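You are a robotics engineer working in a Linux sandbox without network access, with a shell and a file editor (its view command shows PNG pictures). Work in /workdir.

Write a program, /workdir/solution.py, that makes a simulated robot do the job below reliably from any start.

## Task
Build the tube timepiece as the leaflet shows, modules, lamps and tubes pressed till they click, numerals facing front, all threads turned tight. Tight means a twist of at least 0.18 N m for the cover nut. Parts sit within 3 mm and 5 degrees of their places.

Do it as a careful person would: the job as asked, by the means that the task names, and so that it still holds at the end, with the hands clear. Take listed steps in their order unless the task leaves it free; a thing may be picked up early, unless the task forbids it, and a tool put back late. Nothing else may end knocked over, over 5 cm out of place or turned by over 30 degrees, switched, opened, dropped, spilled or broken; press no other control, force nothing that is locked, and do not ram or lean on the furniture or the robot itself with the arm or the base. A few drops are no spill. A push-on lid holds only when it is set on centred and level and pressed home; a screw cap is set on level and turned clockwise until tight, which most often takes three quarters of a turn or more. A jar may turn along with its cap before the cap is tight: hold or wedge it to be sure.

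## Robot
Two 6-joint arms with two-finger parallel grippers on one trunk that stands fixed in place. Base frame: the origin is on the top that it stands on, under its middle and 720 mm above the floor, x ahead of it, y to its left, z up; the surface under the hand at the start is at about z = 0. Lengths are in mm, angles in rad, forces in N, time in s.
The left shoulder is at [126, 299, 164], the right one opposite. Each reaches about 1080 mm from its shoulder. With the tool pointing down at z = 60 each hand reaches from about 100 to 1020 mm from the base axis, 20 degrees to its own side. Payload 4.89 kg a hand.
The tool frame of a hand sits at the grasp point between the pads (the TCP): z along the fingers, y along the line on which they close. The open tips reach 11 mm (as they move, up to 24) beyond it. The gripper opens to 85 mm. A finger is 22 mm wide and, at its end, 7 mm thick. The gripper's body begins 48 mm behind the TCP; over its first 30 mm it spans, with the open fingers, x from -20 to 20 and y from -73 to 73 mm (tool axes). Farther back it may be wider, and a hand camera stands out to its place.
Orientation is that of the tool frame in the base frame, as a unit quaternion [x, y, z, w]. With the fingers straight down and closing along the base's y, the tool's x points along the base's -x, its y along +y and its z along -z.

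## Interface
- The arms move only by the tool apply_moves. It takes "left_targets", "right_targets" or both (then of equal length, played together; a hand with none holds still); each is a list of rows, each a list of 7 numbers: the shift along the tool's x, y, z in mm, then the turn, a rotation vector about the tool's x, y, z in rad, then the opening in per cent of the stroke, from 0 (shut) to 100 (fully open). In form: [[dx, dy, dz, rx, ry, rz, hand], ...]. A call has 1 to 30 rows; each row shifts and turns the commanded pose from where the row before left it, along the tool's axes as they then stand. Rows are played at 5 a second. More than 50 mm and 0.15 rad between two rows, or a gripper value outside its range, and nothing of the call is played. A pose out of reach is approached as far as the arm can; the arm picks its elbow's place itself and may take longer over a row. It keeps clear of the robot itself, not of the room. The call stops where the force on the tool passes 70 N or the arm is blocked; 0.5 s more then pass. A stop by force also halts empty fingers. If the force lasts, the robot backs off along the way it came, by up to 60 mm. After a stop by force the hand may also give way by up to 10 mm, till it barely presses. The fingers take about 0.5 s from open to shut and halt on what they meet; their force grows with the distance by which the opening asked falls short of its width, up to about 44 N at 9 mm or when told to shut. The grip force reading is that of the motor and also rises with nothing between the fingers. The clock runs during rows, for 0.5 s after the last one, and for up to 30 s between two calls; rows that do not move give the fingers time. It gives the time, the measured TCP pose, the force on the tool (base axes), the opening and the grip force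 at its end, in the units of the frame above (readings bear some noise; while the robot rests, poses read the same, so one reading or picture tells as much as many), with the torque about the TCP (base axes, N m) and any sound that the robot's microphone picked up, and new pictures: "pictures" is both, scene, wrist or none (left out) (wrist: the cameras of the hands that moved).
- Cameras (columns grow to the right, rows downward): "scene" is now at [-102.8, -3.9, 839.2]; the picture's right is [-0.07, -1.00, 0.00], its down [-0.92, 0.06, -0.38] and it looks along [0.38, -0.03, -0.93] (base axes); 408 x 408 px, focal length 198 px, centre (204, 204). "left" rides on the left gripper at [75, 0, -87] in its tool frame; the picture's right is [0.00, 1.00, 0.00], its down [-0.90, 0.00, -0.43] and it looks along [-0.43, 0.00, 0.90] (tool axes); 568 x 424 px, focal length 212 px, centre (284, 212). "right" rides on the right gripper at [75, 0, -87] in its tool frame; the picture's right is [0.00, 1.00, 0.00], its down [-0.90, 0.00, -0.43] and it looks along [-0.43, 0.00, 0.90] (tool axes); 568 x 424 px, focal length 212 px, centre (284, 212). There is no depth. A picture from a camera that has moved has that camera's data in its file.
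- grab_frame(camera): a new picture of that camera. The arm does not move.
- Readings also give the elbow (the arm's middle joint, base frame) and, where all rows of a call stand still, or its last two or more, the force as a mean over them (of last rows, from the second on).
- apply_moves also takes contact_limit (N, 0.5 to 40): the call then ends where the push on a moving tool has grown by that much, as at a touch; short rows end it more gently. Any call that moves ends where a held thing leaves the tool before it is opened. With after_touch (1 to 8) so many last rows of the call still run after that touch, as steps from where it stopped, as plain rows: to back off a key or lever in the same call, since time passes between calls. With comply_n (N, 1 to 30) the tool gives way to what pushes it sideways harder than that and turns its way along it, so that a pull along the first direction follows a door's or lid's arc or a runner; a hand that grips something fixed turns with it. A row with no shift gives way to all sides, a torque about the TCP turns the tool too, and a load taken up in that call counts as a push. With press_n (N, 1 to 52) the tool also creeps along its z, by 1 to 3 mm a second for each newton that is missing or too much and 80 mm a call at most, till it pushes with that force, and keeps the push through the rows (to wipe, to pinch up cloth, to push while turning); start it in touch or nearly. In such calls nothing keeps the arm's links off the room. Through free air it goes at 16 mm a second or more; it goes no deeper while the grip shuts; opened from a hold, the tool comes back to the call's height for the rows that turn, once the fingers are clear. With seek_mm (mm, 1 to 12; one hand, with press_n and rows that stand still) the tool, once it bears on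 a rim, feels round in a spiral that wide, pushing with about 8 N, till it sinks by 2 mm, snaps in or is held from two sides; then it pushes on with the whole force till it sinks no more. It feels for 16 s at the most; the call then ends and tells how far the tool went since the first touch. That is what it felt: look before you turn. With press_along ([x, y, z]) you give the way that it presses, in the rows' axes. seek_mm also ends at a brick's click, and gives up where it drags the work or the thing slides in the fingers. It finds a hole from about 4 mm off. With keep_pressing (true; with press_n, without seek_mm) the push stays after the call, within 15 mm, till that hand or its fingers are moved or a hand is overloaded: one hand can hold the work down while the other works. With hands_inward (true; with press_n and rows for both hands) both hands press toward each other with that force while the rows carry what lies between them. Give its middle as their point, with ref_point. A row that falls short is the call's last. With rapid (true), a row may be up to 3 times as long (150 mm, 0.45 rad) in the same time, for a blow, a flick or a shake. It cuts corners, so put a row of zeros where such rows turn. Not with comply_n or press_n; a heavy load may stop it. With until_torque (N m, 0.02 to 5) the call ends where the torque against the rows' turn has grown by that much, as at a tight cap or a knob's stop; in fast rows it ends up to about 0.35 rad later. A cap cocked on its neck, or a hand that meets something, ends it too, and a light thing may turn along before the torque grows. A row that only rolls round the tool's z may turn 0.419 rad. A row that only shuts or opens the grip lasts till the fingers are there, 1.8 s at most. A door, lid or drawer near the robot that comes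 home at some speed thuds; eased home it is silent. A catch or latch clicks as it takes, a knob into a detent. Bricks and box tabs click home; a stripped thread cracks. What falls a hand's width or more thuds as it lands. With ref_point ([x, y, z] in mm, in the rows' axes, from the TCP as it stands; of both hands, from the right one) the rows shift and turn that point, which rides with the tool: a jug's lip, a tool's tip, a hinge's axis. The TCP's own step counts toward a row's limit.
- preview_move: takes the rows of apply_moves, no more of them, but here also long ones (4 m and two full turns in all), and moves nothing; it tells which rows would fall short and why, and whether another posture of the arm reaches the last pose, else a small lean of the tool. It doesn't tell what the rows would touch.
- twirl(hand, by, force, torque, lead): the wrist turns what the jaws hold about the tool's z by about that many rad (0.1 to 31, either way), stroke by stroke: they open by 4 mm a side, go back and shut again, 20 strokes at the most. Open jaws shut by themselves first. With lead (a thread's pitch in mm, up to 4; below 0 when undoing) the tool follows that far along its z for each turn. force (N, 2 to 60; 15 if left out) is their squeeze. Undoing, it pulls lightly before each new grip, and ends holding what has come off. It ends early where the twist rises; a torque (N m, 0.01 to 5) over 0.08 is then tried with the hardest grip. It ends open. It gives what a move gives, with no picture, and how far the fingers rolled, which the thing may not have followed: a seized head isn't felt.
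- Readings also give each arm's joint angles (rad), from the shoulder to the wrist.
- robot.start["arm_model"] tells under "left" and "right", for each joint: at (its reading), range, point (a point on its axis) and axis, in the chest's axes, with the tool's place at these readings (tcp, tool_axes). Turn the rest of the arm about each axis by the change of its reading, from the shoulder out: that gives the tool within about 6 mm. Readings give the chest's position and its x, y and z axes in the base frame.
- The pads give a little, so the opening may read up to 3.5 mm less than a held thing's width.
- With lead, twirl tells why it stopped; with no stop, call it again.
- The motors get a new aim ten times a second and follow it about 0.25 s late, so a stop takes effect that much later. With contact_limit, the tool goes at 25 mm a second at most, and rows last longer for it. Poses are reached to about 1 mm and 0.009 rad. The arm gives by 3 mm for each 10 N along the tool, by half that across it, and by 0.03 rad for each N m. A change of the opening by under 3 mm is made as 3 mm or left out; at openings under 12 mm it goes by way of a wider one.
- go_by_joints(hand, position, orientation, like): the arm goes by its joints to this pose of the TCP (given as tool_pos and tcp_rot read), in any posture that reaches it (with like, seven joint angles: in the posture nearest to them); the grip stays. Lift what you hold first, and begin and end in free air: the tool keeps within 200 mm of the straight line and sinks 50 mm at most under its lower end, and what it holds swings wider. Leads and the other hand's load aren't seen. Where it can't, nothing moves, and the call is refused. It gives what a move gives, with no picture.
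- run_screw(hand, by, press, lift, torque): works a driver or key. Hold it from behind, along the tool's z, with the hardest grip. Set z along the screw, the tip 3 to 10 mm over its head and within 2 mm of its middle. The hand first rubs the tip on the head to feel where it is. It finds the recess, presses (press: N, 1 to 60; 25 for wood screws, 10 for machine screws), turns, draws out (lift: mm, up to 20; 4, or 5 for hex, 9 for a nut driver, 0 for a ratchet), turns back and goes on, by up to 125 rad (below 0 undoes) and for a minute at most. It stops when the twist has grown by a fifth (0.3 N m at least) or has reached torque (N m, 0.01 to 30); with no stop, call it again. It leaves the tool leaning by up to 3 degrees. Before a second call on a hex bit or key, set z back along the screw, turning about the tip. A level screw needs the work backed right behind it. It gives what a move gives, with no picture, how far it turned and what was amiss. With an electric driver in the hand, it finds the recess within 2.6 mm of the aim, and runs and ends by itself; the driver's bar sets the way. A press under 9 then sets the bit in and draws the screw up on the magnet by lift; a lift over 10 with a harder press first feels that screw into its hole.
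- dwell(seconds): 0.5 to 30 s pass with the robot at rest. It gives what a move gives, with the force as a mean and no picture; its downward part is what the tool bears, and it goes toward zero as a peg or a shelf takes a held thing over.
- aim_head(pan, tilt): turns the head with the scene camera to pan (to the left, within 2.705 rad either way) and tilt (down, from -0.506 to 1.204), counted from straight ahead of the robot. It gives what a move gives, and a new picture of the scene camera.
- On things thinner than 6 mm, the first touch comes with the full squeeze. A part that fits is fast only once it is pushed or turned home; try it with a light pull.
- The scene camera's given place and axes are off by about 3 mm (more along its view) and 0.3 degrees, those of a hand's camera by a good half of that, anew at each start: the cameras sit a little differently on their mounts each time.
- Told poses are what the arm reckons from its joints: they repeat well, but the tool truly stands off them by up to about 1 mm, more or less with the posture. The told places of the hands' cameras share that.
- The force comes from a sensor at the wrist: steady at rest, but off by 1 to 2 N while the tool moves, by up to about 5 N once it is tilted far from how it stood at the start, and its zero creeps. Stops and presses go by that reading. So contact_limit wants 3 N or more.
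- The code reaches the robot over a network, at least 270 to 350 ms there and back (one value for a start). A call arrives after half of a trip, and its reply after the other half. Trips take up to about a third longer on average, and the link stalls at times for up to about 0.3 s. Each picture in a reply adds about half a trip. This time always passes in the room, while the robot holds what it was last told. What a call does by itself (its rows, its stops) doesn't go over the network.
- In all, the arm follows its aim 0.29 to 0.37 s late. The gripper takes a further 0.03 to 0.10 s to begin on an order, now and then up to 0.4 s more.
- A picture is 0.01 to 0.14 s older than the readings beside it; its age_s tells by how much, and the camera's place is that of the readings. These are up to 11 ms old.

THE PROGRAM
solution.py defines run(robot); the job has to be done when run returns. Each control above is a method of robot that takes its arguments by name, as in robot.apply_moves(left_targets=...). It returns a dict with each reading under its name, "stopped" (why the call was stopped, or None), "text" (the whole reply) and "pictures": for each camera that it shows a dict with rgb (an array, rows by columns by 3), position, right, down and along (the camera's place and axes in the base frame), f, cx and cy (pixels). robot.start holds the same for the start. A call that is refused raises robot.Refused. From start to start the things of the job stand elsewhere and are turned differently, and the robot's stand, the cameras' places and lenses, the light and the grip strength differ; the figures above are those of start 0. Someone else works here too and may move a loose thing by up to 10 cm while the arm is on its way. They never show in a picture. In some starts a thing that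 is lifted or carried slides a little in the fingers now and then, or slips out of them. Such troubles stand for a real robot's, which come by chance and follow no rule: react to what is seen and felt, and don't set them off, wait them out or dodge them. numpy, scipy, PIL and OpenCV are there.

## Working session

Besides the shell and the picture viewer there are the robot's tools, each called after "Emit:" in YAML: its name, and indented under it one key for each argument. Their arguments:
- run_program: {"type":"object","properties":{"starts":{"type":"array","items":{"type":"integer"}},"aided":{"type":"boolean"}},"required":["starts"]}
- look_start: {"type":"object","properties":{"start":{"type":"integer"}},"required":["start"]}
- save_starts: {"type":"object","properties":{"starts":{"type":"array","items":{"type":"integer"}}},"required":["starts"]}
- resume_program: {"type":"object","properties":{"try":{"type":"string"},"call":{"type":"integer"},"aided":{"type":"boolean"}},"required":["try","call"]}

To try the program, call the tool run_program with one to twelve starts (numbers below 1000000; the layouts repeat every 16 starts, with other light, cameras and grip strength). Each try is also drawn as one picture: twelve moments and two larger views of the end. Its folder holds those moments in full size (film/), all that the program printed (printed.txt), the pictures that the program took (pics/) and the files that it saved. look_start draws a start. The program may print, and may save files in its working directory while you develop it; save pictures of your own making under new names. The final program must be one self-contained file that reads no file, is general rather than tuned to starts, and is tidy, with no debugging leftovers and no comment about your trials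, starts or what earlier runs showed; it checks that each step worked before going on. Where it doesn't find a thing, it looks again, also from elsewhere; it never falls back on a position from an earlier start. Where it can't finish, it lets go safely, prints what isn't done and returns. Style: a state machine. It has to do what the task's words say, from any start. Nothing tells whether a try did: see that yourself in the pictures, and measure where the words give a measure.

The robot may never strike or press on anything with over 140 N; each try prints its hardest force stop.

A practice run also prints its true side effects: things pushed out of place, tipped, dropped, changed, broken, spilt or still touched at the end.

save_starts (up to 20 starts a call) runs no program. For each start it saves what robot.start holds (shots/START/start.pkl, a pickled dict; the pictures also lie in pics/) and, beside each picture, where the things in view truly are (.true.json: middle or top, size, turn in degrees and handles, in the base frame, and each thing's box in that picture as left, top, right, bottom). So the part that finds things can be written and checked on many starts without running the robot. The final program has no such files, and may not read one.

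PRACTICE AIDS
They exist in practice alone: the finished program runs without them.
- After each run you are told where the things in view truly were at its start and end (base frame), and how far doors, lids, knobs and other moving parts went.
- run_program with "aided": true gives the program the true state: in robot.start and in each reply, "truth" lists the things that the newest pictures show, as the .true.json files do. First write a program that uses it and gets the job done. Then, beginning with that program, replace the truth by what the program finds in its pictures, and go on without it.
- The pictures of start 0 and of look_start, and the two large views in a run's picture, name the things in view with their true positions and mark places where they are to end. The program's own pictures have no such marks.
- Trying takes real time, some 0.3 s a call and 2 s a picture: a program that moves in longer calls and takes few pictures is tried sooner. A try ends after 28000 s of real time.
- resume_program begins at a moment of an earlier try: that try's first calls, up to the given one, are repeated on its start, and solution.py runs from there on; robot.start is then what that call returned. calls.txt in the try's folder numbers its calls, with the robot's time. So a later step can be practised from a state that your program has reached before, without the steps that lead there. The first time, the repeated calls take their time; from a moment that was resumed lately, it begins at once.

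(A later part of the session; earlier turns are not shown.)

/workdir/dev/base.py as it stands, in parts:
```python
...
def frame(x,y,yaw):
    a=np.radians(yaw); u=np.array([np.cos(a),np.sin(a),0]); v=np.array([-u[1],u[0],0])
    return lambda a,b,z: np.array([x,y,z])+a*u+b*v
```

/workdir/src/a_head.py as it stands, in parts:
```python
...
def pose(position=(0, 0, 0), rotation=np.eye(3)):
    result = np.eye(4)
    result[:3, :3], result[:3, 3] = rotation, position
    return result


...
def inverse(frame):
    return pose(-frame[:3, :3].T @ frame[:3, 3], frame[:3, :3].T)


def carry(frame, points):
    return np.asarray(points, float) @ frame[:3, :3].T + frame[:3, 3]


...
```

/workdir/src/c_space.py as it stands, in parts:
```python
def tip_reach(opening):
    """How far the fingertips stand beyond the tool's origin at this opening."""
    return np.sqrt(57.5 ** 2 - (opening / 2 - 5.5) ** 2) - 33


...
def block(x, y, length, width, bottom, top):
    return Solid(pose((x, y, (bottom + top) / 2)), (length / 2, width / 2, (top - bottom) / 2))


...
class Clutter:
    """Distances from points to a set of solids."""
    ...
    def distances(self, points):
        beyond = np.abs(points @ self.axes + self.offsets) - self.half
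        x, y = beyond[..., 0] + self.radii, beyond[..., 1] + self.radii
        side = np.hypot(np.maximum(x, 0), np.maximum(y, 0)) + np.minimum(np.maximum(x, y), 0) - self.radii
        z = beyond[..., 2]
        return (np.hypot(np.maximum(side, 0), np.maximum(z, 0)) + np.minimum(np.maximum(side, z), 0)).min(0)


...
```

View /workdir/view/b.png

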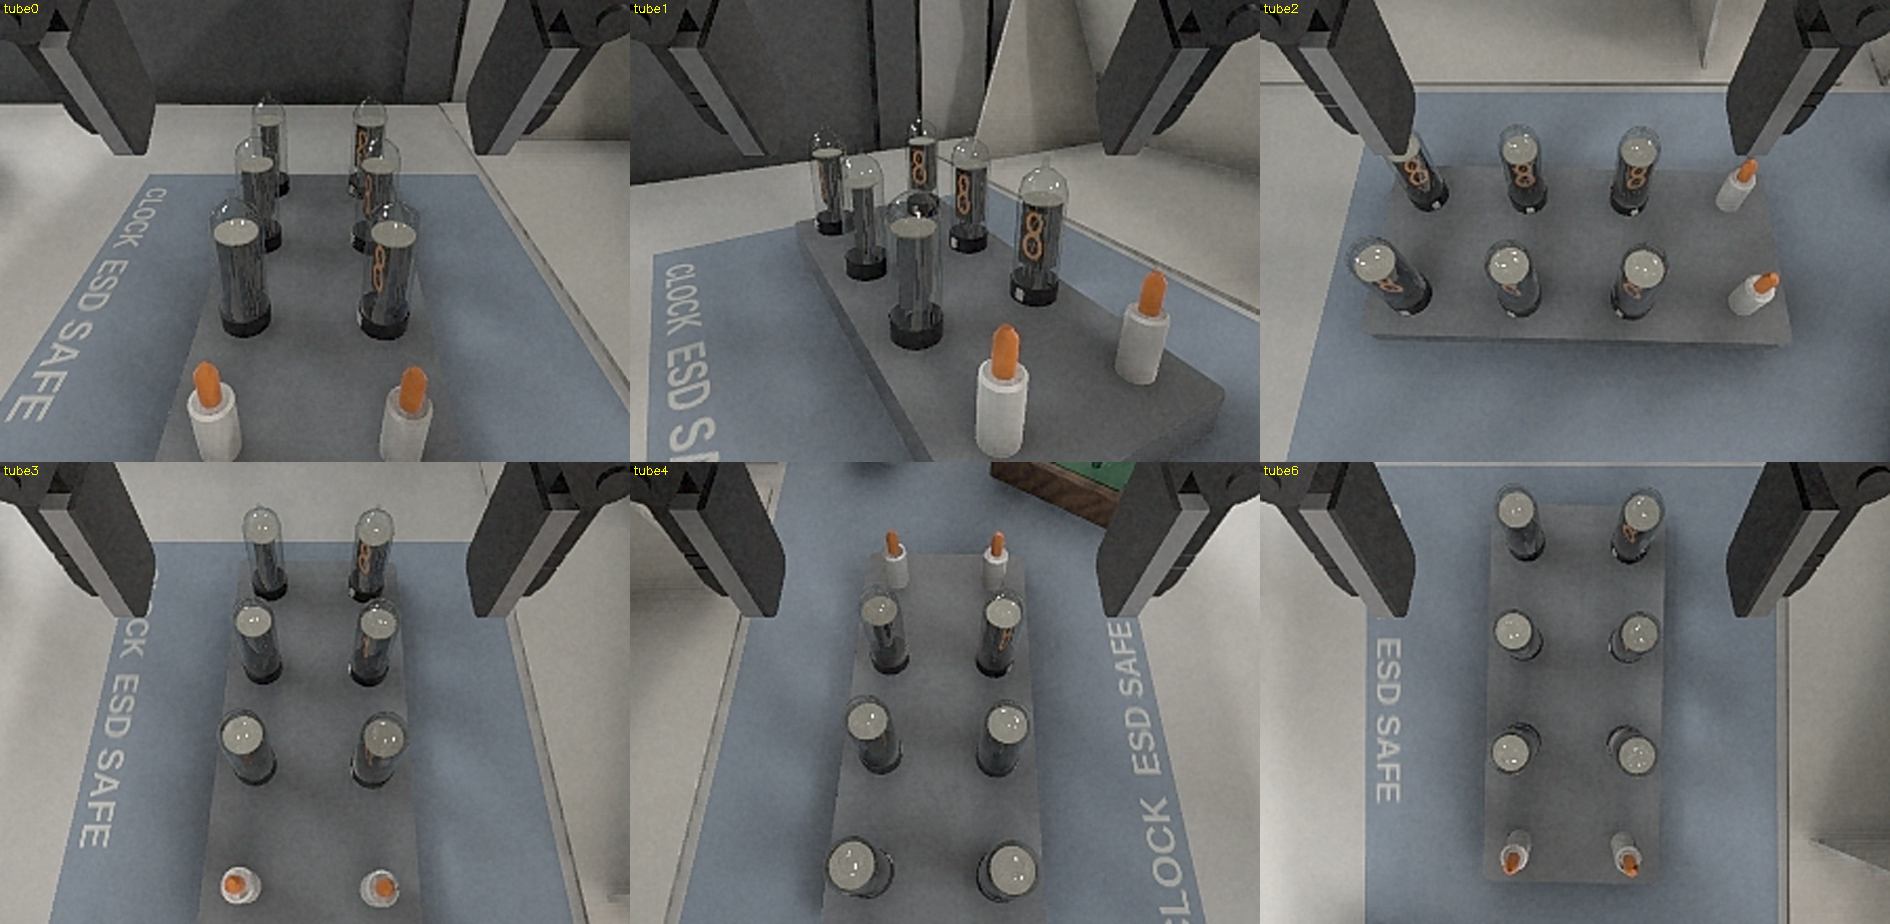

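View /workdir/view/c.png

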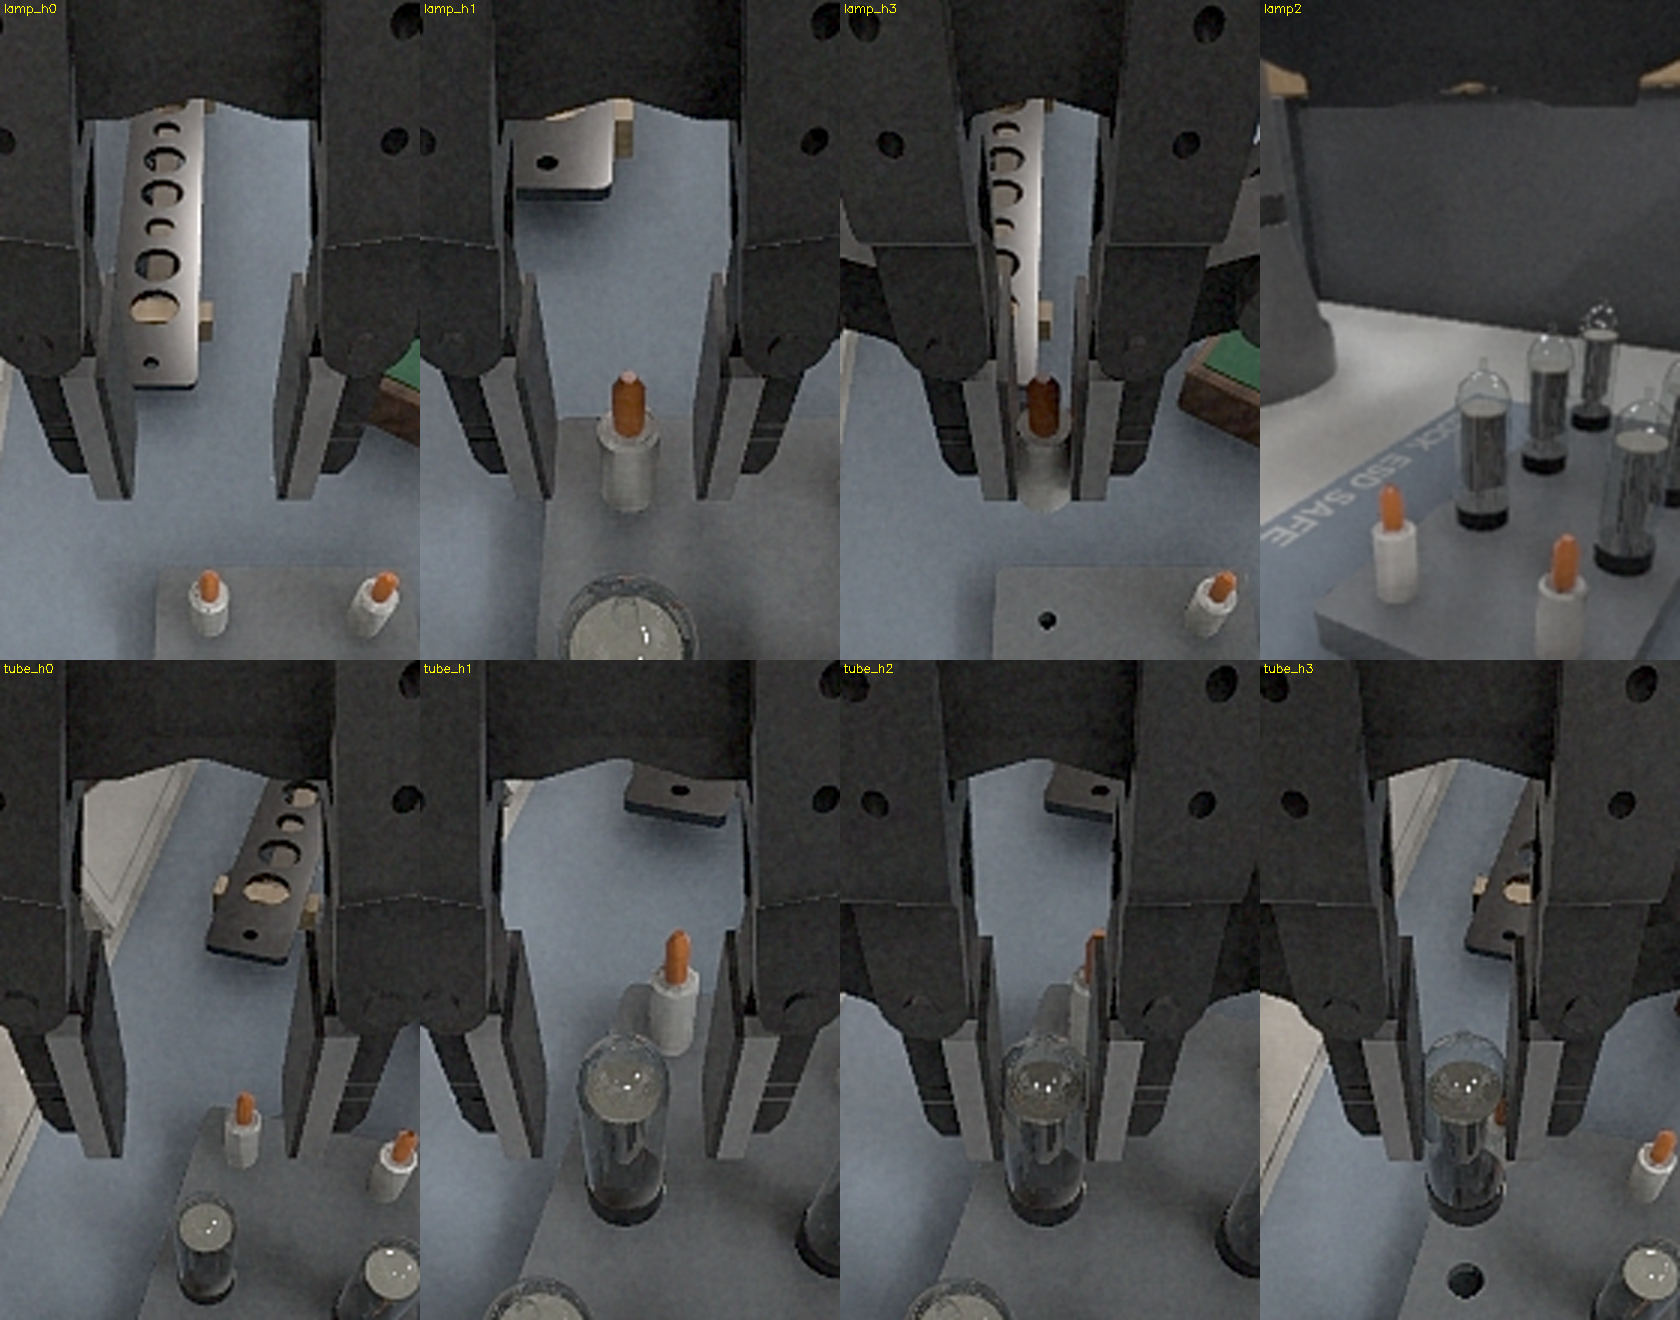

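```bash
cd /workdir && cat > src/e_see.py <<'EOF'


# ---------------------------------------------------------------- measuring with pictures

LIGHTER = np.array([0.3, 0.5, 0.2])
DARKER = -LIGHTER
ANY = np.zeros(3)


def camera_pose(picture):
    left, _, right = np.linalg.svd(np.column_stack([picture['right'], picture['down'], picture['along']]))
    return pose(picture['position'], left @ right)


def outline(points, tangents, outward, tint):
    """Edge samples, one to a row: place, direction, the way out, and how the inside differs in colour."""
    return np.hstack(np.broadcast_arrays(np.atleast_2d(points), tangents, outward, tint)).astype(float)


def segment(start, end, outward, tint, spacing=1.5):
    start, end = np.array(start, float), np.array(end, float)
    length = np.linalg.norm(end - start)
    shares = np.linspace(0.8 / length, 1 - 0.8 / length, max(2, int(length / spacing)))[:, None]
    return outline(start + shares * (end - start), (end - start) / length, outward, tint)


def rectangle(x, y, z, length, width, tint, spacing=1.5, corner=0.0):
    centre, sides = np.array([x, y, z]), []
    for out, along, offset, half in ((X, Y, length / 2, width / 2), (Y, X, width / 2, length / 2)):
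        for sign in (1, -1):
            middle = centre + sign * offset * out
            sides.append(segment(middle - (half - corner) * along, middle + (half - corner) * along,
                                 sign * out, tint, spacing))
    return np.vstack(sides)


def circle(x, y, z, radius, tint, first=0.0, last=360.0, spacing=1.2):
    count = max(4, int(np.radians(last - first) * radius / spacing))
    angles = np.radians(first + (last - first) * (np.arange(count) + 0.5) / count)
    out = np.column_stack([np.cos(angles), np.sin(angles), 0 * angles])
    return outline((x, y, z) + radius * out, np.cross(Z, out), out, tint)


def bearing(eye, x=0.0, y=0.0):
    return np.degrees(np.arctan2(eye[1] - y, eye[0] - x))


def near_arc(eye, x, y, z, radius, tint, span=75):
    return circle(x, y, z, radius, tint, bearing(eye, x, y) - span, bearing(eye, x, y) + span)


def far_arc(eye, x, y, z, radius, tint, span=75):
    return circle(x, y, z, radius, tint, bearing(eye, x, y) + 180 - span, bearing(eye, x, y) + 180 + span)


def flanks(eye, x, y, radius, bottom, top, tint):
    """The two lines along which an upright cylinder stands out against what is behind it."""
    half = np.degrees(np.arccos(min(radius / np.hypot(eye[0] - x, eye[1] - y), 1)))
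    lines = []
    for angle in np.radians(bearing(eye, x, y) + np.array([half, -half])):
        out = np.array([np.cos(angle), np.sin(angle), 0])
        lines.append(segment((x, y, bottom) + radius * out, (x, y, top) + radius * out, out, tint))
    return np.vstack(lines)


def hand_solids(gap):
    """The gripper in the tool's frame, a little too large, for telling what it hides."""
    tip, solids = tip_reach(gap), [block(0, 0, 44, 130, -110, -46)]
    for side in (1, -1):
        for length, width, bottom, top in ((23, 8, tip - 14, tip + 0.5), (23, 15, tip - 39, tip - 10),
                                           (40, 34, -70, tip - 40)):
            solids.append(block(0, side * (gap + width - 0.6) / 2, length, width, bottom, top))
    return solids


class View:
    """A picture with the pose of its camera."""

    def __init__(self, picture, frame, blockers=()):
        self.image = cv2.GaussianBlur(picture['rgb'].astype(np.float32), (0, 0), 0.55)
        self.focal, self.centre = picture['f'], np.array([picture['cx'], picture['cy']]) - 0.5
        self.frame, self.blockers = frame, list(blockers)

    @property
    def eye(self):
        return self.frame[:3, 3]

    def pixels(self, in_camera):
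        return self.centre + self.focal * in_camera[..., :2] / np.maximum(in_camera[..., 2:], 1e-3)

    def project(self, points):
        return self.pixels(carry(inverse(self.frame), points))

    def ground(self, pixels, height):
        """Where the rays through these pixels meet a level plane."""
        flat = (np.asarray(pixels, float) - self.centre) / self.focal
        rays = np.concatenate([flat, np.ones_like(flat[..., :1])], axis=-1) @ self.frame[:3, :3].T
        return self.eye + rays * (height - self.eye[2]) / np.minimum(rays[..., 2:], -1e-3)

    def inside(self, pixels, margin=3):
        size = np.array(self.image.shape[1::-1]) - 1
        return np.all((pixels > margin) & (pixels < size - margin), axis=-1)

    def sample(self, pixels):
        where = np.moveaxis(pixels[..., ::-1], -1, 0)
        return np.stack([ndimage.map_coordinates(self.image[..., channel], where, order=1, mode='nearest')
                         for channel in range(3)], axis=-1)

    def colours(self, points):
        return self.sample(self.project(points))

    def shows(self, points, solids=(), margin=0.6):
        """Which points are in the picture with nothing in the way."""
        seen = self.inside(self.project(points))
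        clutter, rays = Clutter([*self.blockers, *solids]), self.eye - points
        lengths = np.linalg.norm(rays, axis=1)
        travelled = np.full(len(points), 2.5)
        for _ in range(45):
            open_ = np.flatnonzero(seen & (travelled < lengths - 25))
            if not len(open_):
                break
            room = clutter.distances(points[open_] + rays[open_] * (travelled / lengths)[open_, None])
            seen[open_] = room > np.minimum(margin, 0.1 * travelled[open_] - 0.3)
            travelled[open_] += np.maximum(room, 1.2)
        return seen

    def across(self, edges, relative):
        """The edges' pixels and their outward normals in the picture."""
        points = carry(relative, edges[:, :3])
        pixels = self.pixels(points)
        along = self.pixels(points + 0.1 * edges[:, 3:6] @ relative[:3, :3].T) - pixels
        out = self.pixels(points + 0.1 * edges[:, 6:9] @ relative[:3, :3].T) - pixels
        normals = along[:, ::-1] * (1, -1) / (np.linalg.norm(along, axis=1, keepdims=True) + 1e-9)
        return pixels, normals * np.where((normals * out).sum(1, keepdims=True) < 0, -1, 1)

    def contrast(self, pixels, normals, tints):
        """How strongly the picture steps across each edge sample, in the way that its tint asks."""
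        inner, outer = self.sample(pixels - 0.6 * normals), self.sample(pixels + 0.6 * normals)
        step = (inner - outer) / ((inner + outer).mean(-1, keepdims=True) / 2 + 25)
        return np.where(np.any(tints != 0, axis=-1), (step * tints).sum(-1), np.sqrt((step ** 2).mean(-1)))

    def match(self, edges, relative, reach):
        """Looks across each edge sample for the step in the picture: its pixel, normal and weight."""
        pixels, normals = self.across(edges, relative)
        offsets = np.arange(-reach - 0.25, reach + 0.3, 0.25)
        response = self.contrast(pixels[:, None] + offsets[:, None] * normals[:, None], normals[:, None],
                                 edges[:, None, 9:])
        middle, before, after = response[:, 1:-1], response[:, :-2], response[:, 2:]
        peaks = np.where((middle >= before) & (middle > after), middle, 0)
        best = np.argmax(np.minimum(peaks, 0.25 + 0.1 * peaks) * np.exp(-0.5 * (offsets[1:-1] / reach) ** 2), axis=1)
        rows = np.arange(len(edges))
        low, top, high = before[rows, best], middle[rows, best], after[rows, best]
        shift = offsets[best + 1] + np.clip(0.125 * (low - high) / np.minimum(low - 2 * top + high, -1e-6), -0.2, 0.2)
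        return pixels + shift[:, None] * normals, normals, np.clip((peaks[rows, best] - 0.025) / 0.08, 0, 1)


def nudge(params):
    """A small motion from three shifts in mm and three turns in degrees."""
    return pose(params[:3], Rotation.from_rotvec(np.radians(params[3:6])).as_matrix())


def register(sights, spreads, reaches=(3.0, 2.0, 1.25)):
    """Fits parameters so that edges fall on the steps in the pictures.

    A sight is a view, its edges and a function from the parameters to the edges' frame as the camera
    has it. Spreads say how far each parameter may be expected to stray from zero. Returns the
    parameters, the share of edges that were found in place and how far each parameter is in doubt.
    """
    spreads = np.array(spreads, float)
    params, free = np.zeros(len(spreads)), np.flatnonzero(spreads)
    prior = np.diag(spreads[free] ** -2.0)
    for reach in reaches:
        matches = [view.match(edges, relative(params), reach) for view, edges, relative in sights]
        strengths = np.concatenate([strength for _, _, strength in matches])

        def misses(trial):
            return np.concatenate([((view.pixels(carry(relative(trial), edges[:, :3])) - found) * normals).sum(1)
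                                   for (view, edges, relative), (found, normals, _) in zip(sights, matches)])

        for tolerance in (reach / 2, reach / 3, reach / 4):
            miss = misses(params)
            slopes = np.column_stack([(misses(params + 0.01 * np.eye(len(params))[i]) - miss) / 0.01 for i in free])
            weights = strengths / (1 + (miss / tolerance) ** 2) / 0.6 ** 2
            normal = slopes.T @ (slopes * weights[:, None]) + prior
            params[free] -= np.linalg.solve(normal, slopes.T @ (weights * miss) + prior @ params[free])
    doubt = np.zeros(len(spreads))
    doubt[free] = np.sqrt(np.diag(np.linalg.inv(normal)))
    return params, float(np.mean((np.abs(misses(params)) < 0.7) & (strengths > 0.25))), doubt
EOF
cat > dev/lib.py <<'EOF'
import glob,pickle,sys,json,os
for f in sorted(glob.glob('/workdir/src/*.py')): exec(compile(open(f).read(),f,'exec'))
np.set_printoptions(precision=2,suppress=True,linewidth=200)
def save(name,im): cv2.imwrite('/workdir/view/'+name+'.png',np.ascontiguousarray(np.clip(im,0,255).astype(np.uint8)[...,::-1]))
MOUNT0=pose((75,0,-87),np.array([[0,-np.cos(.4443),-np.sin(.4443)],[1,0,0],[0,-np.sin(.4443),np.cos(.4443)]]))
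def load(p): return pickle.load(open(p,'rb'))
def draw(view,items,k=3,crop=None,g=0.7,rot=True):
    im=(255*(np.clip(view.image,0,255)/255)**g).astype(np.uint8); im=cv2.resize(im,None,fx=k,fy=k,interpolation=cv2.INTER_CUBIC)
    for P,col in items:
        for x,y in ((view.project(P)+.5)*k-.5):
            if 0<=x<im.shape[1]-1 and 0<=y<im.shape[0]-1: im[int(y+.5),int(x+.5)]=col
    if crop is not None:
        x0,y0,x1,y1=[int(c*k) for c in crop]; P=400*k; im=np.pad(im,((P,P),(P,P),(0,0)))[max(y0+P,0):y1+P,max(x0+P,0):x1+P]
    return im[::-1,::-1] if rot else im
def tile(ims,c):
    H=max(i.shape[0] for i in ims); W=max(i.shape[1] for i in ims)
    ims=[np.pad(i,((0,H-i.shape[0]),(0,W-i.shape[1]),(0,0))) for i in ims]
    while len(ims)%c: ims.append(np.zeros_like(ims[0]))
    return np.vstack([np.hstack(ims[i:i+c]) for i in range(0,len(ims),c)])
def around(view,p,w,h=None):
    c=view.project(np.array(p,float)); h=h or w; x,y=int(c[0]),int(c[1]); return (x-w,y-h,x+w,y+h)
EOF
python - <<'EOF'
import sys; sys.path.insert(0,'/workdir/dev')
from lib import *
for n in ('stud0','top','mods0'):
    d=load(f'/workdir/runs/023_start0/{n}.pkl'); m=inverse(d['told'])@camera_pose(d['pic']); print(m[:3].round(4).tolist(), d['pic']['f'], d['pic'].keys())
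print(load('/workdir/runs/010_start0/cal00.pkl').keys())
EOF
cat dev/e7.py
```

```text
[[0.0014, -0.9018, -0.4321, 75.5612], [1.0, 0.0009, 0.0013, -0.4316], [-0.0008, -0.4321, 0.9018, -87.2159]] 212.1 dict_keys(['position', 'right', 'down', 'along', 'f', 'cx', 'cy', 'age_s', 'rgb'])
[[0.0024, -0.9024, -0.4308, 75.3863], [1.0, 0.0023, 0.0008, -0.5229], [0.0003, -0.4308, 0.9024, -87.2399]] 212.1 dict_keys(['position', 'right', 'down', 'along', 'f', 'cx', 'cy', 'age_s', 'rgb'])
[[0.002, -0.9028, -0.4301, 74.7779], [1.0, 0.0011, 0.0023, 0.4106], [-0.0016, -0.4301, 0.9028, -86.8593]] 212.1 dict_keys(['position', 'right', 'down', 'along', 'f', 'cx', 'cy', 'age_s', 'rgb'])
dict_keys(['pic', 'rep'])
def run(robot):
    b = Bot(robot)
    Ry=lambda a: Rot.from_euler('y',a,degrees=True).as_matrix()
    Rz=lambda a: Rot.from_euler('z',a,degrees=True).as_matrix()
    def err(h,p,R):
        p1,R1=b.pose(h); return list((p1-p).round(1))+list((Rot.from_matrix(R1@R.T).as_rotvec()*1000).round())
    def show(t,h,p,R): print(t,' '.join('%5.1f'%x for x in err(h,p,R)),b.last['time_s'])
    def raw(h,rows,**kw): b.last=robot.apply_moves(**{h+'_targets':rows},**kw)
    h='right'
    b.move(h,[300,0,280],down(0))
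    for p,R in (([200,80,120.],down(0)),([250,-50,100.],down(1))):
        p=np.array(p)
        b.move(h,p,R); show('move',h,p,R)
        raw(h,[[0]*6+[100]]); show('zero',h,p,R)
        raw(h,[[0]*6+[100]]*3); show('zero',h,p,R)
        for k in range(3):
            b.move(h,p,R); show('corr',h,p,R)
        for k in range(4):
            raw(h,[[0,0,2,0,0,0,100]]*2); p=p-[0,0,4]; show('down',h,p,R)
        for k in range(4):
            raw(h,[[0.25,0,0,0,0,0,100]]); p=p+R[:,0]*.25; show('x.25',h,p,R)
        for k in range(4):
            raw(h,[[-0.25,0,0,0,0,0,100]]); p=p-R[:,0]*.25; show('x-.25',h,p,R)
    k=0
    for z in (90,140):
      for yaw in (-34,11,56,101,146,-79):
        b.move(h,[200,87,z],down(np.radians(yaw))); b.look(h,'cal%02d'%k); k+=1
    for yaw,t in ((-34,25),(56,25),(-34,-25)):
        b.move(h,[200,87,130],Rz(yaw)@Ry(t)@down(0)); b.look(h,'cal%02d'%k); k+=1
    for p in ([250,150,100],[150,20,100]):
        b.move(h,p,down(-.6)); b.look(h,'cal%02d'%k); k+=1
    b.move(h,[300,-300,250],down(0))
    h='left'
    b.move(h,[300,150,300],down(0))
    for z in (90,140):
      for yaw in (-124,-79,-34,11,56,101):
        b.move(h,[200,87,z],down(np.radians(yaw))); b.look(h,'cal%02d'%k); k+=1
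```

```bash
cd /workdir && ls . src dev view runs && cat src/a_head.py src/b_arm.py
```

```text
.:
dev
mk.sh
pics
runs
shots
solution.py
src
start0
view

dev:
base.py
e1.py
e10.py
e11.py
e12.py
e13.py
e14.py
e15.py
e16.py
e17.py
e18.py
e19.py
e2.py
e3.py
e4.py
e5.py
e6.py
e7.py
e8.py
e9.py
geo.py
kin0.py
layouts.py
lib.py
prevfit.py
show.py
t1.py
t2.py
x_body.py
x_rig.py

runs:
002_start1
003_start0
004_start0
005_start0
005_start1
005_start2
005_start3
005_start4
005_start5
005_start6
005_start7
006_start10
006_start11
006_start12
006_start13
006_start14
006_start15
006_start8
006_start9
007_start0
008_start0
009_start9
010_start0
011_start0
012_start8
013_start0
014_start0
015_start0
016_start0
017_start0
018_start0
019_start0
020_start0
021_start0
022_start0
023_start0
024_start0

src:
a_head.py
b_arm.py
c_space.py
d_body.py
e_see.py

view:
a.png
b.png
c.png
scenes.png
"""Builds the tube timepiece: modules, spacers, cover, nuts, lamps and tubes, in the leaflet's order.

Lengths are in mm. A pose is a 4 x 4 matrix in the base frame. One arm works at a time while the
other stands upright. Every part is measured with the hand camera before it is taken, measured again
in the hand against the plinth, set in by touch, and checked before the next one is begun.
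"""
import itertools
import re
from dataclasses import dataclass, field

import cv2
import numpy as np
from scipy import ndimage
from scipy.spatial.transform import Rotation

HANDS = ('right', 'left')
X, Y, Z = np.eye(3)


# ---------------------------------------------------------------- poses

def pose(position=(0, 0, 0), rotation=np.eye(3)):
    result = np.eye(4)
    result[:3, :3], result[:3, 3] = rotation, position
    return result


def turn(axis, degrees):
    return pose(rotation=Rotation.from_rotvec(np.multiply(axis, np.radians(degrees))).as_matrix())


def upright(x, y, z=0.0, yaw=0.0):
    return pose((x, y, z)) @ turn(Z, yaw)


def shifted(frame, offset):
    return pose(offset) @ frame


def inverse(frame):
    return pose(-frame[:3, :3].T @ frame[:3, 3], frame[:3, :3].T)


def carry(frame, points):
    return np.asarray(points, float) @ frame[:3, :3].T + frame[:3, 3]


def yaw_of(frame):
    return np.degrees(np.arctan2(frame[1, 0] - frame[0, 1], frame[0, 0] + frame[1, 1]))


def lean_of(frame):
    return np.degrees(np.arccos(np.clip(frame[2, 2], -1, 1)))


def wrap(degrees, period=360):
    return (degrees + period / 2) % period - period / 2


def angle_between(a, b):
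    return np.degrees(np.arccos(np.clip((np.trace(a[:3, :3].T @ b[:3, :3]) - 1) / 2, -1, 1)))


def distance(a, b):
    return np.linalg.norm(a[:3, 3] - b[:3, 3])


DOWN = turn(Y, 180)


# ---------------------------------------------------------------- the arms' geometry

SHOULDER = np.array([60.0, -420.0, 164.0])
MIRROR = {'right': np.diag([1.0, 1, 1, 1]), 'left': np.diag([1.0, -1, 1, 1])}
JOINT_LOW = np.array([-2.9, -1.55, 0.25, -1.05, 0.3, -3.0])
JOINT_HIGH = np.array([2.9, 1.85, 2.76, 4.6, 2.84, 3.0])
PARKED = np.array([1.57, 0.0, 0.6, 3.5, 1.57, 0.0])
LINKS = {'foot': (75, 2), 'column': (60, 3), 'shoulder': (60, 3), 'upper': (50, 10), 'elbow': (55, 3),
         'fore': (38, 11), 'wrist1': (40, 4), 'wrist2': (40, 4), 'gripper': (40, 6), 'knuckles': (23, 5),
         'pads': (11, 3), 'camera': (20, 2)}
LINK_OF = np.repeat(np.arange(len(LINKS)), [count for _, count in LINKS.values()])
RADII = np.array([radius for radius, _ in LINKS.values()], float)[LINK_OF]
ALONG = np.concatenate([np.linspace(0, 1, count) for _, count in LINKS.values()])[:, None]
MAY_MEET = np.array([5, 5, 5, 6, 8, 8, 99, 99, 99, 99, 99, 99])[LINK_OF][:, None] <= LINK_OF
MAST = np.vstack([[[0, 0, 0, 45], [0, 0, 40, 45], [-110, 0, 840, 70]],
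                  np.linspace([-50, 0, 90, 20], [-130, 0, 800, 20], 24)])


def forward(hand, q):
    """The tool's pose, and spheres that fill the arm, at the six joint angles q."""
    ahead = np.array([np.cos(q[0]), np.sin(q[0]), 0])
    side = np.array([-ahead[1], ahead[0], 0])
    pitch = q[1] + q[2] - q[3] + np.pi / 2
    upper, fore, wrist, level = (np.sin(a) * ahead + np.cos(a) * Z
                                 for a in (q[1], q[1] + q[2], pitch, pitch + np.pi / 2))
    shoulder = SHOULDER + 138 * side
    elbow = shoulder + 425 * upper - 131 * side
    first = elbow + 392 * fore
    second = first + 127 * side
    third = second + 100 * wrist
    z = level * np.sin(q[4]) + side * np.cos(q[4])
    x = (side * np.sin(q[4]) - level * np.cos(q[4])) * np.sin(q[5]) - wrist * np.cos(q[5])
    y = (side * np.sin(q[4]) - level * np.cos(q[4])) * np.cos(q[5]) + wrist * np.sin(q[5])
    tcp = third + 242 * z
    ends = np.array([
        (SHOULDER - 164 * Z, SHOULDER - 100 * Z), (SHOULDER - 100 * Z, SHOULDER + 20 * Z),
        (shoulder - 100 * side, shoulder + 20 * side), (shoulder, shoulder + 400 * upper),
        (elbow + 20 * side, elbow + 140 * side), (elbow, first), (first - 20 * side, second),
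        (second - 20 * wrist, third), (third - 20 * z, tcp - 85 * z),
        (tcp - 50 * (z + y), tcp - 50 * (z - y)), (tcp + 10 * z - 18 * y, tcp + 10 * z + 18 * y),
        (tcp + 80 * x - 100 * z - 10 * y, tcp + 80 * x - 100 * z + 10 * y)])[LINK_OF]
    mirror = MIRROR[hand]
    spheres = (ends[:, 0] + ALONG * (ends[:, 1] - ends[:, 0])) @ mirror[:3, :3]
    return mirror @ pose(tcp, np.column_stack([x, y, z])) @ mirror, spheres


def joints_for(hand, tool):
    """The joint angles of the elbow-up posture for this tool pose, or None if it is out of range."""
    tool = MIRROR[hand] @ tool @ MIRROR[hand]
    x, z = tool[:3, 0], tool[:3, 2]
    third = tool[:3, 3] - 242 * z - SHOULDER
    radius = np.hypot(third[0], third[1])
    if radius < 150:
        return None
    heading = wrap(np.arctan2(third[1], third[0]) - np.arcsin(134 / radius), 2 * np.pi)
    ahead = np.array([np.cos(heading), np.sin(heading), 0])
    side = np.array([-ahead[1], ahead[0], 0])
    swing = np.arccos(np.clip(z @ side, -1, 1))
    pitch = np.arctan2(z @ ahead, z[2]) - np.pi / 2
    wrist = np.sin(pitch) * ahead + np.cos(pitch) * Z
    level = np.cos(pitch) * ahead - np.sin(pitch) * Z
    first = third - 100 * wrist
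    cosine = ((first @ ahead) ** 2 + first[2] ** 2 - 425 ** 2 - 392 ** 2) / (2 * 425 * 392)
    if abs(cosine) > 1:
        return None
    bend = np.arccos(cosine)
    lift = np.arctan2(first @ ahead, first[2]) - np.arctan2(392 * np.sin(bend), 425 + 392 * cosine)
    roll = np.arctan2(x @ (side * np.sin(swing) - level * np.cos(swing)), -x @ wrist)
    q = np.array([heading, lift, bend, (lift + bend + np.pi / 2 - pitch + 1.3) % (2 * np.pi) - 1.3, swing, roll])
    return q if np.all((q >= JOINT_LOW) & (q <= JOINT_HIGH)) else None


def gaps(a, b):
    return np.sqrt(np.maximum((a * a).sum(1)[:, None] + (b * b).sum(1) - 2 * a @ b.T, 0))


def self_clearance(spheres, others):
    """How much room an arm has beyond what the robot keeps from itself."""
    return min((gaps(spheres, spheres) - RADII[:, None] - RADII)[MAY_MEET].min() - 30,
               (gaps(spheres, others) - RADII[:, None] - RADII).min() - 35,
               (gaps(spheres, MAST[:, :3]) - RADII[:, None] - MAST[:, 3]).min() - 20)
```

```bash
cd /workdir && cat src/c_space.py src/d_body.py
```

```text
def tip_reach(opening):
    """How far the fingertips stand beyond the tool's origin at this opening."""
    return np.sqrt(57.5 ** 2 - (opening / 2 - 5.5) ** 2) - 33


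def lattice(xs, ys, zs):
    return np.array(list(itertools.product(xs, ys, zs)), float)


FINGER = np.vstack([lattice((-11, -4, 4, 11), (0, 7.5), (0, -7, -14)),
                    lattice((-11, -4, 4, 11), (0, 7, 14), (-20, -29, -38)),
                    lattice((-19, -10, 0, 10, 19), (0, 10, 20, 31), (-46, -58))])


def finger_points(opening):
    finger = FINGER + (0, opening / 2, tip_reach(opening))
    return np.vstack([finger, finger * (1, -1, 1)])


# ---------------------------------------------------------------- the bench and what stands on it

@dataclass
class Solid:
    """A box with rounded upright edges; a cylinder when the radius fills it."""
    frame: np.ndarray
    half: tuple
    radius: float = 0.0

    def moved(self, frame):
        return Solid(frame @ self.frame, self.half, self.radius)

    def points(self):
        spans = [np.linspace(-h, h, max(2, int(h / 6) + 2)) for h in self.half]
        points = lattice(*spans)
        if self.radius >= max(self.half[:2]):
            points[:, :2] *= self.radius / np.maximum(np.hypot(*points[:, :2].T), self.radius)[:, None]
        return carry(self.frame, points)


def block(x, y, length, width, bottom, top):
    return Solid(pose((x, y, (bottom + top) / 2)), (length / 2, width / 2, (top - bottom) / 2))


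def cylinder(x, y, radius, bottom, top):
    return Solid(pose((x, y, (bottom + top) / 2)), (radius, radius, (top - bottom) / 2), radius)


class Clutter:
    """Distances from points to a set of solids."""

    def __init__(self, solids):
        solids = list(solids) or [block(0, 0, 1, 1, -100, -99)]
        frames = np.array([inverse(solid.frame) for solid in solids])
        self.axes, self.offsets = frames[:, :3, :3].transpose(0, 2, 1), frames[:, None, :3, 3]
        self.radii = np.array([solid.radius for solid in solids])[:, None]
        self.half = np.array([solid.half for solid in solids])[:, None]

    def distances(self, points):
        beyond = np.abs(points @ self.axes + self.offsets) - self.half
        x, y = beyond[..., 0] + self.radii, beyond[..., 1] + self.radii
        side = np.hypot(np.maximum(x, 0), np.maximum(y, 0)) + np.minimum(np.maximum(x, y), 0) - self.radii
        z = beyond[..., 2]
        return (np.hypot(np.maximum(side, 0), np.maximum(z, 0)) + np.minimum(np.maximum(side, z), 0)).min(0)


@dataclass
class Bench:
    """The bench, told by the far and left edges of the kit's mat. Leaflets stand behind the mat."""
    far: float
    left: float

    def clearance(self, points, radii):
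        x, y, z = (points + np.outer(radii, (1, 1, -1))).T
        lean = 5 + 0.5 * np.maximum(points[:, 2] - radii / 4, 0)
        beside_leaflet = np.abs(points[:, 1] - self.left + 520) > 170 - radii
        behind = np.maximum(self.far + np.where(beside_leaflet, np.minimum(lean, 40), lean) - x, z - 275)
        over_neighbour = np.minimum(np.minimum(z - 230, self.far - 50 - x), self.left + 230 - y)
        return min(behind.min(), np.maximum(self.left + 135 - y, over_neighbour).min())

    def holds(self, point):
        return -20 < point[0] < self.far + 15 and self.left - 1030 < point[1] < self.left + 120


class Planner:
    """Tells whether a pose is free for one arm and finds ways between poses."""
    LOW_LINKS = LINK_OF >= list(LINKS).index('wrist1')
    BULK = LOW_LINKS & (LINK_OF != list(LINKS).index('pads'))

    def __init__(self, hand, other_joints, bench, solids):
        self.hand, self.bench, self.clutter = hand, bench, Clutter(solids)
        self.others = forward(HANDS[hand == 'right'], other_joints)[1]

    def room(self, tool, opening, load=None):
        """The arm's room from the robot itself, and the hand's room from everything else."""
        q = joints_for(self.hand, tool)
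        if q is None:
            return -99.0, -99.0
        spheres = forward(self.hand, q)[1]
        own = self_clearance(spheres, self.others)
        if own < -20:
            return own, -99.0
        points = carry(tool, finger_points(opening) if load is None else np.vstack([finger_points(opening), load]))
        radii = np.concatenate([RADII[self.BULK] + 8, np.zeros(len(points))])
        near = np.vstack([spheres[self.BULK], points])
        things = (np.minimum(self.clutter.distances(near), near[:, 2]) - radii).min()
        walls = min(self.bench.clearance(spheres, RADII), self.bench.clearance(points, np.zeros(len(points))))
        return own, min(things, walls)

    def sweep(self, start, goal, level):
        """Poses along the straight way through joint space; if level, at evenly changing height."""
        first, last = joints_for(self.hand, start), joints_for(self.hand, goal)
        if first is None or last is None:
            return None
        count = max(2, int(distance(start, goal) / 46), int(angle_between(start, goal) / 8))
        while True:
            path = [forward(self.hand, q)[0] for q in np.linspace(first, last, count)]
            if level:
                for tool, height in zip(path, np.linspace(start[2, 3], goal[2, 3], count)):
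                    tool[2, 3] = height
            if all(distance(a, b) < 46 and angle_between(a, b) < 8 for a, b in zip(path, path[1:])):
                return path[1:]
            count += 1 + count // 8

    def stopovers(self, start, goal):
        """Lists of poses to pass through, the most direct first."""
        def at_height(tool, z):
            return shifted(tool, max(z - tool[2, 3], 0) * Z)

        def in_the_open(tool, reach):
            q = joints_for(self.hand, tool)
            return forward(self.hand, [q[0], *reach, sum(reach), np.pi / 2, q[5]])[0]

        yield []
        for z in (110, 150, 200):
            yield [at_height(start, z), at_height(goal, z)]
        for reach in ((-0.1, 2.15), (0.0, 1.4), (-0.3, 2.0), (-0.1, 1.0)):
            yield [in_the_open(start, reach), at_height(goal, 150)]
            yield [at_height(start, 150), in_the_open(goal, reach)]
            yield [in_the_open(start, reach), in_the_open(goal, reach)]
            yield [at_height(start, 150), in_the_open(start, reach), in_the_open(goal, reach), at_height(goal, 150)]

    def route(self, start, goal, opening, load=None):
        """A free path of poses from start to goal, or None."""
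        if joints_for(self.hand, start) is None or joints_for(self.hand, goal) is None:
            return None
        ends = [(end, self.room(end, opening, load)) for end in (start, goal)]

        def free(tool):
            wanted = np.min([np.add(room, -1 + max(distance(tool, end) - 40, 0) / 4) for end, room in ends], axis=0)
            return np.all(np.array(self.room(tool, opening, load)) >= np.minimum(wanted, (12, 14)))

        for stops in self.stopovers(start, goal):
            stops, path = [start, *stops, goal], []
            for a, b in zip(stops, stops[1:]):
                leg = self.sweep(a, b, level=max(a[2, 3], b[2, 3]) < 400)
                if leg is None or not all(free(tool) for tool in leg):
                    break
                path += leg
            else:
                return path
        return None


# ---------------------------------------------------------------- moving the robot

class Trouble(Exception):
    """A step did not go as it should; the state machine decides how to go on."""


def told_pose(reply, hand):
    return pose(reply[hand + '_tool_pos'], Rotation.from_quat(reply[hand + '_tcp_rot']).as_matrix())


def on_grid(tool):
    """The nearest pose that the arm can take: it moves in steps of 1 mm and half a degree."""
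    result = pose(np.round(tool[:3, 3]), tool[:3, :3])
    if lean_of(tool @ DOWN) < 0.3:
        result[:3, :3] = (turn(Z, np.round(2 * yaw_of(tool @ DOWN)) / 2) @ DOWN)[:3, :3]
    return result


def straight(start, goal, step, degrees=8.0):
    count = max(1, int(np.ceil(distance(start, goal) / step)), int(np.ceil(angle_between(start, goal) / degrees)))
    spin = Rotation.from_matrix(goal[:3, :3] @ start[:3, :3].T).as_rotvec()
    return [pose(start[:3, 3] + s * (goal[:3, 3] - start[:3, 3]),
                 Rotation.from_rotvec(s * spin).as_matrix() @ start[:3, :3]) for s in np.arange(1, count + 1) / count]


class Arm:
    """One arm. It keeps track of the pose that it was last told to take."""
    GIVE = 0.35

    def __init__(self, robot, hand):
        self.robot, self.hand, self.reply = robot, hand, robot.start
        self.aim = self.measured
        self.opening = min(self.gap, 85.0)
        self.heard = ''

    @property
    def measured(self):
        return told_pose(self.reply, self.hand)

    @property
    def joints(self):
        return np.delete(self.reply[self.hand + '_joint angles'], 2)

    @property
    def gap(self):
        return self.reply[self.hand + '_finger_gap']

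    @property
    def force(self):
        return np.array(self.reply[self.hand + '_ft_force'])

    @property
    def twist(self):
        return self.reply[self.hand + '_torque'][2]

    def rows(self, path):
        rows = []
        for start, goal in zip([self.aim, *path], path):
            step = inverse(start) @ goal
            spin = Rotation.from_matrix(step[:3, :3]).as_rotvec()
            rows.append([*step[:3, 3].tolist(), *spin.tolist(), float(min(self.opening / 0.85, 100))])
        return {self.hand + '_targets': rows}

    def play(self, path, **options):
        """Plays the poses as rows. Returns why the arm stopped short, or None."""
        for first in range(0, len(path), 30):
            batch = path[first:first + 30]
            self.reply = self.robot.apply_moves(**self.rows(batch), **options)
            self.heard += ' '.join(re.findall(r'heard: (.*)', self.reply['text']))
            stop = self.reply['stopped']
            if stop and 'measured one' in stop:
                self.aim = self.measured
            elif stop:
                self.aim = self.nearest([self.aim, *batch])
            else:
                self.aim = batch[-1]
            if stop:
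                return stop
        return None

    def nearest(self, path):
        fine = [tool for a, b in zip(path, path[1:]) for tool in [a, *straight(a, b, 0.25, 0.25)]]
        measured = self.measured
        return min(fine, key=lambda tool: distance(tool, measured) + angle_between(tool, measured))

    def follow(self, path):
        """Goes along a path through free air and makes sure that it got there."""
        stop = self.play(path)
        for _ in range(2):
            if not stop and (distance(self.aim, self.measured) > 3 or angle_between(self.aim, self.measured) > 2):
                stop = self.rest()
        if stop or distance(self.aim, self.measured) > 3 or angle_between(self.aim, self.measured) > 2:
            self.aim = self.measured
            raise Trouble(f'the {self.hand} arm stopped short: {stop or "it was held back"}')

    def line(self, goal, step=40.0):
        self.follow(straight(self.aim, goal, step))

    def rest(self, rows=1, **options):
        return self.play([self.aim] * rows, **options)

    def grip(self, opening):
        self.opening = opening
        self.rest()
        return self.gap

    def feel(self, goal, force=4.0, step=1.5):
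        """Moves straight toward the goal until it touches. Returns whether it touched."""
        return bool(self.play(straight(self.aim, goal, step), contact_limit=force))

    def press(self, force, rows=5, **options):
        """Pushes straight down and keeps the push."""
        along = (-self.aim[2, :3]).tolist()
        self.rest(rows, press_n=force, press_along=along, **options)
        self.aim = shifted(self.aim, (self.measured[2, 3] - self.GIVE * max(self.force[2], 0) - self.aim[2, 3]) * Z)

    def settle(self, tool):
        """Takes a nearby pose as an absolute aim, which ends any doubt about the pose last told."""
        q = joints_for(self.hand, tool)
        try:
            self.reply = self.robot.go_by_joints(
                hand=self.hand, position=tool[:3, 3].tolist(), like=np.insert(q, 2, 0).tolist(),
                orientation=Rotation.from_matrix(tool[:3, :3]).as_quat().tolist())
            self.aim = self.measured if self.reply['stopped'] else tool
        except self.robot.Refused:
            self.line(tool)

    def accepts(self, path):
        """Whether the robot itself finds every pose of this path in reach."""
        try:
            return 'every row is in reach' in self.robot.preview_move(**self.rows(path))['text']
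        except self.robot.Refused:
            return False
```

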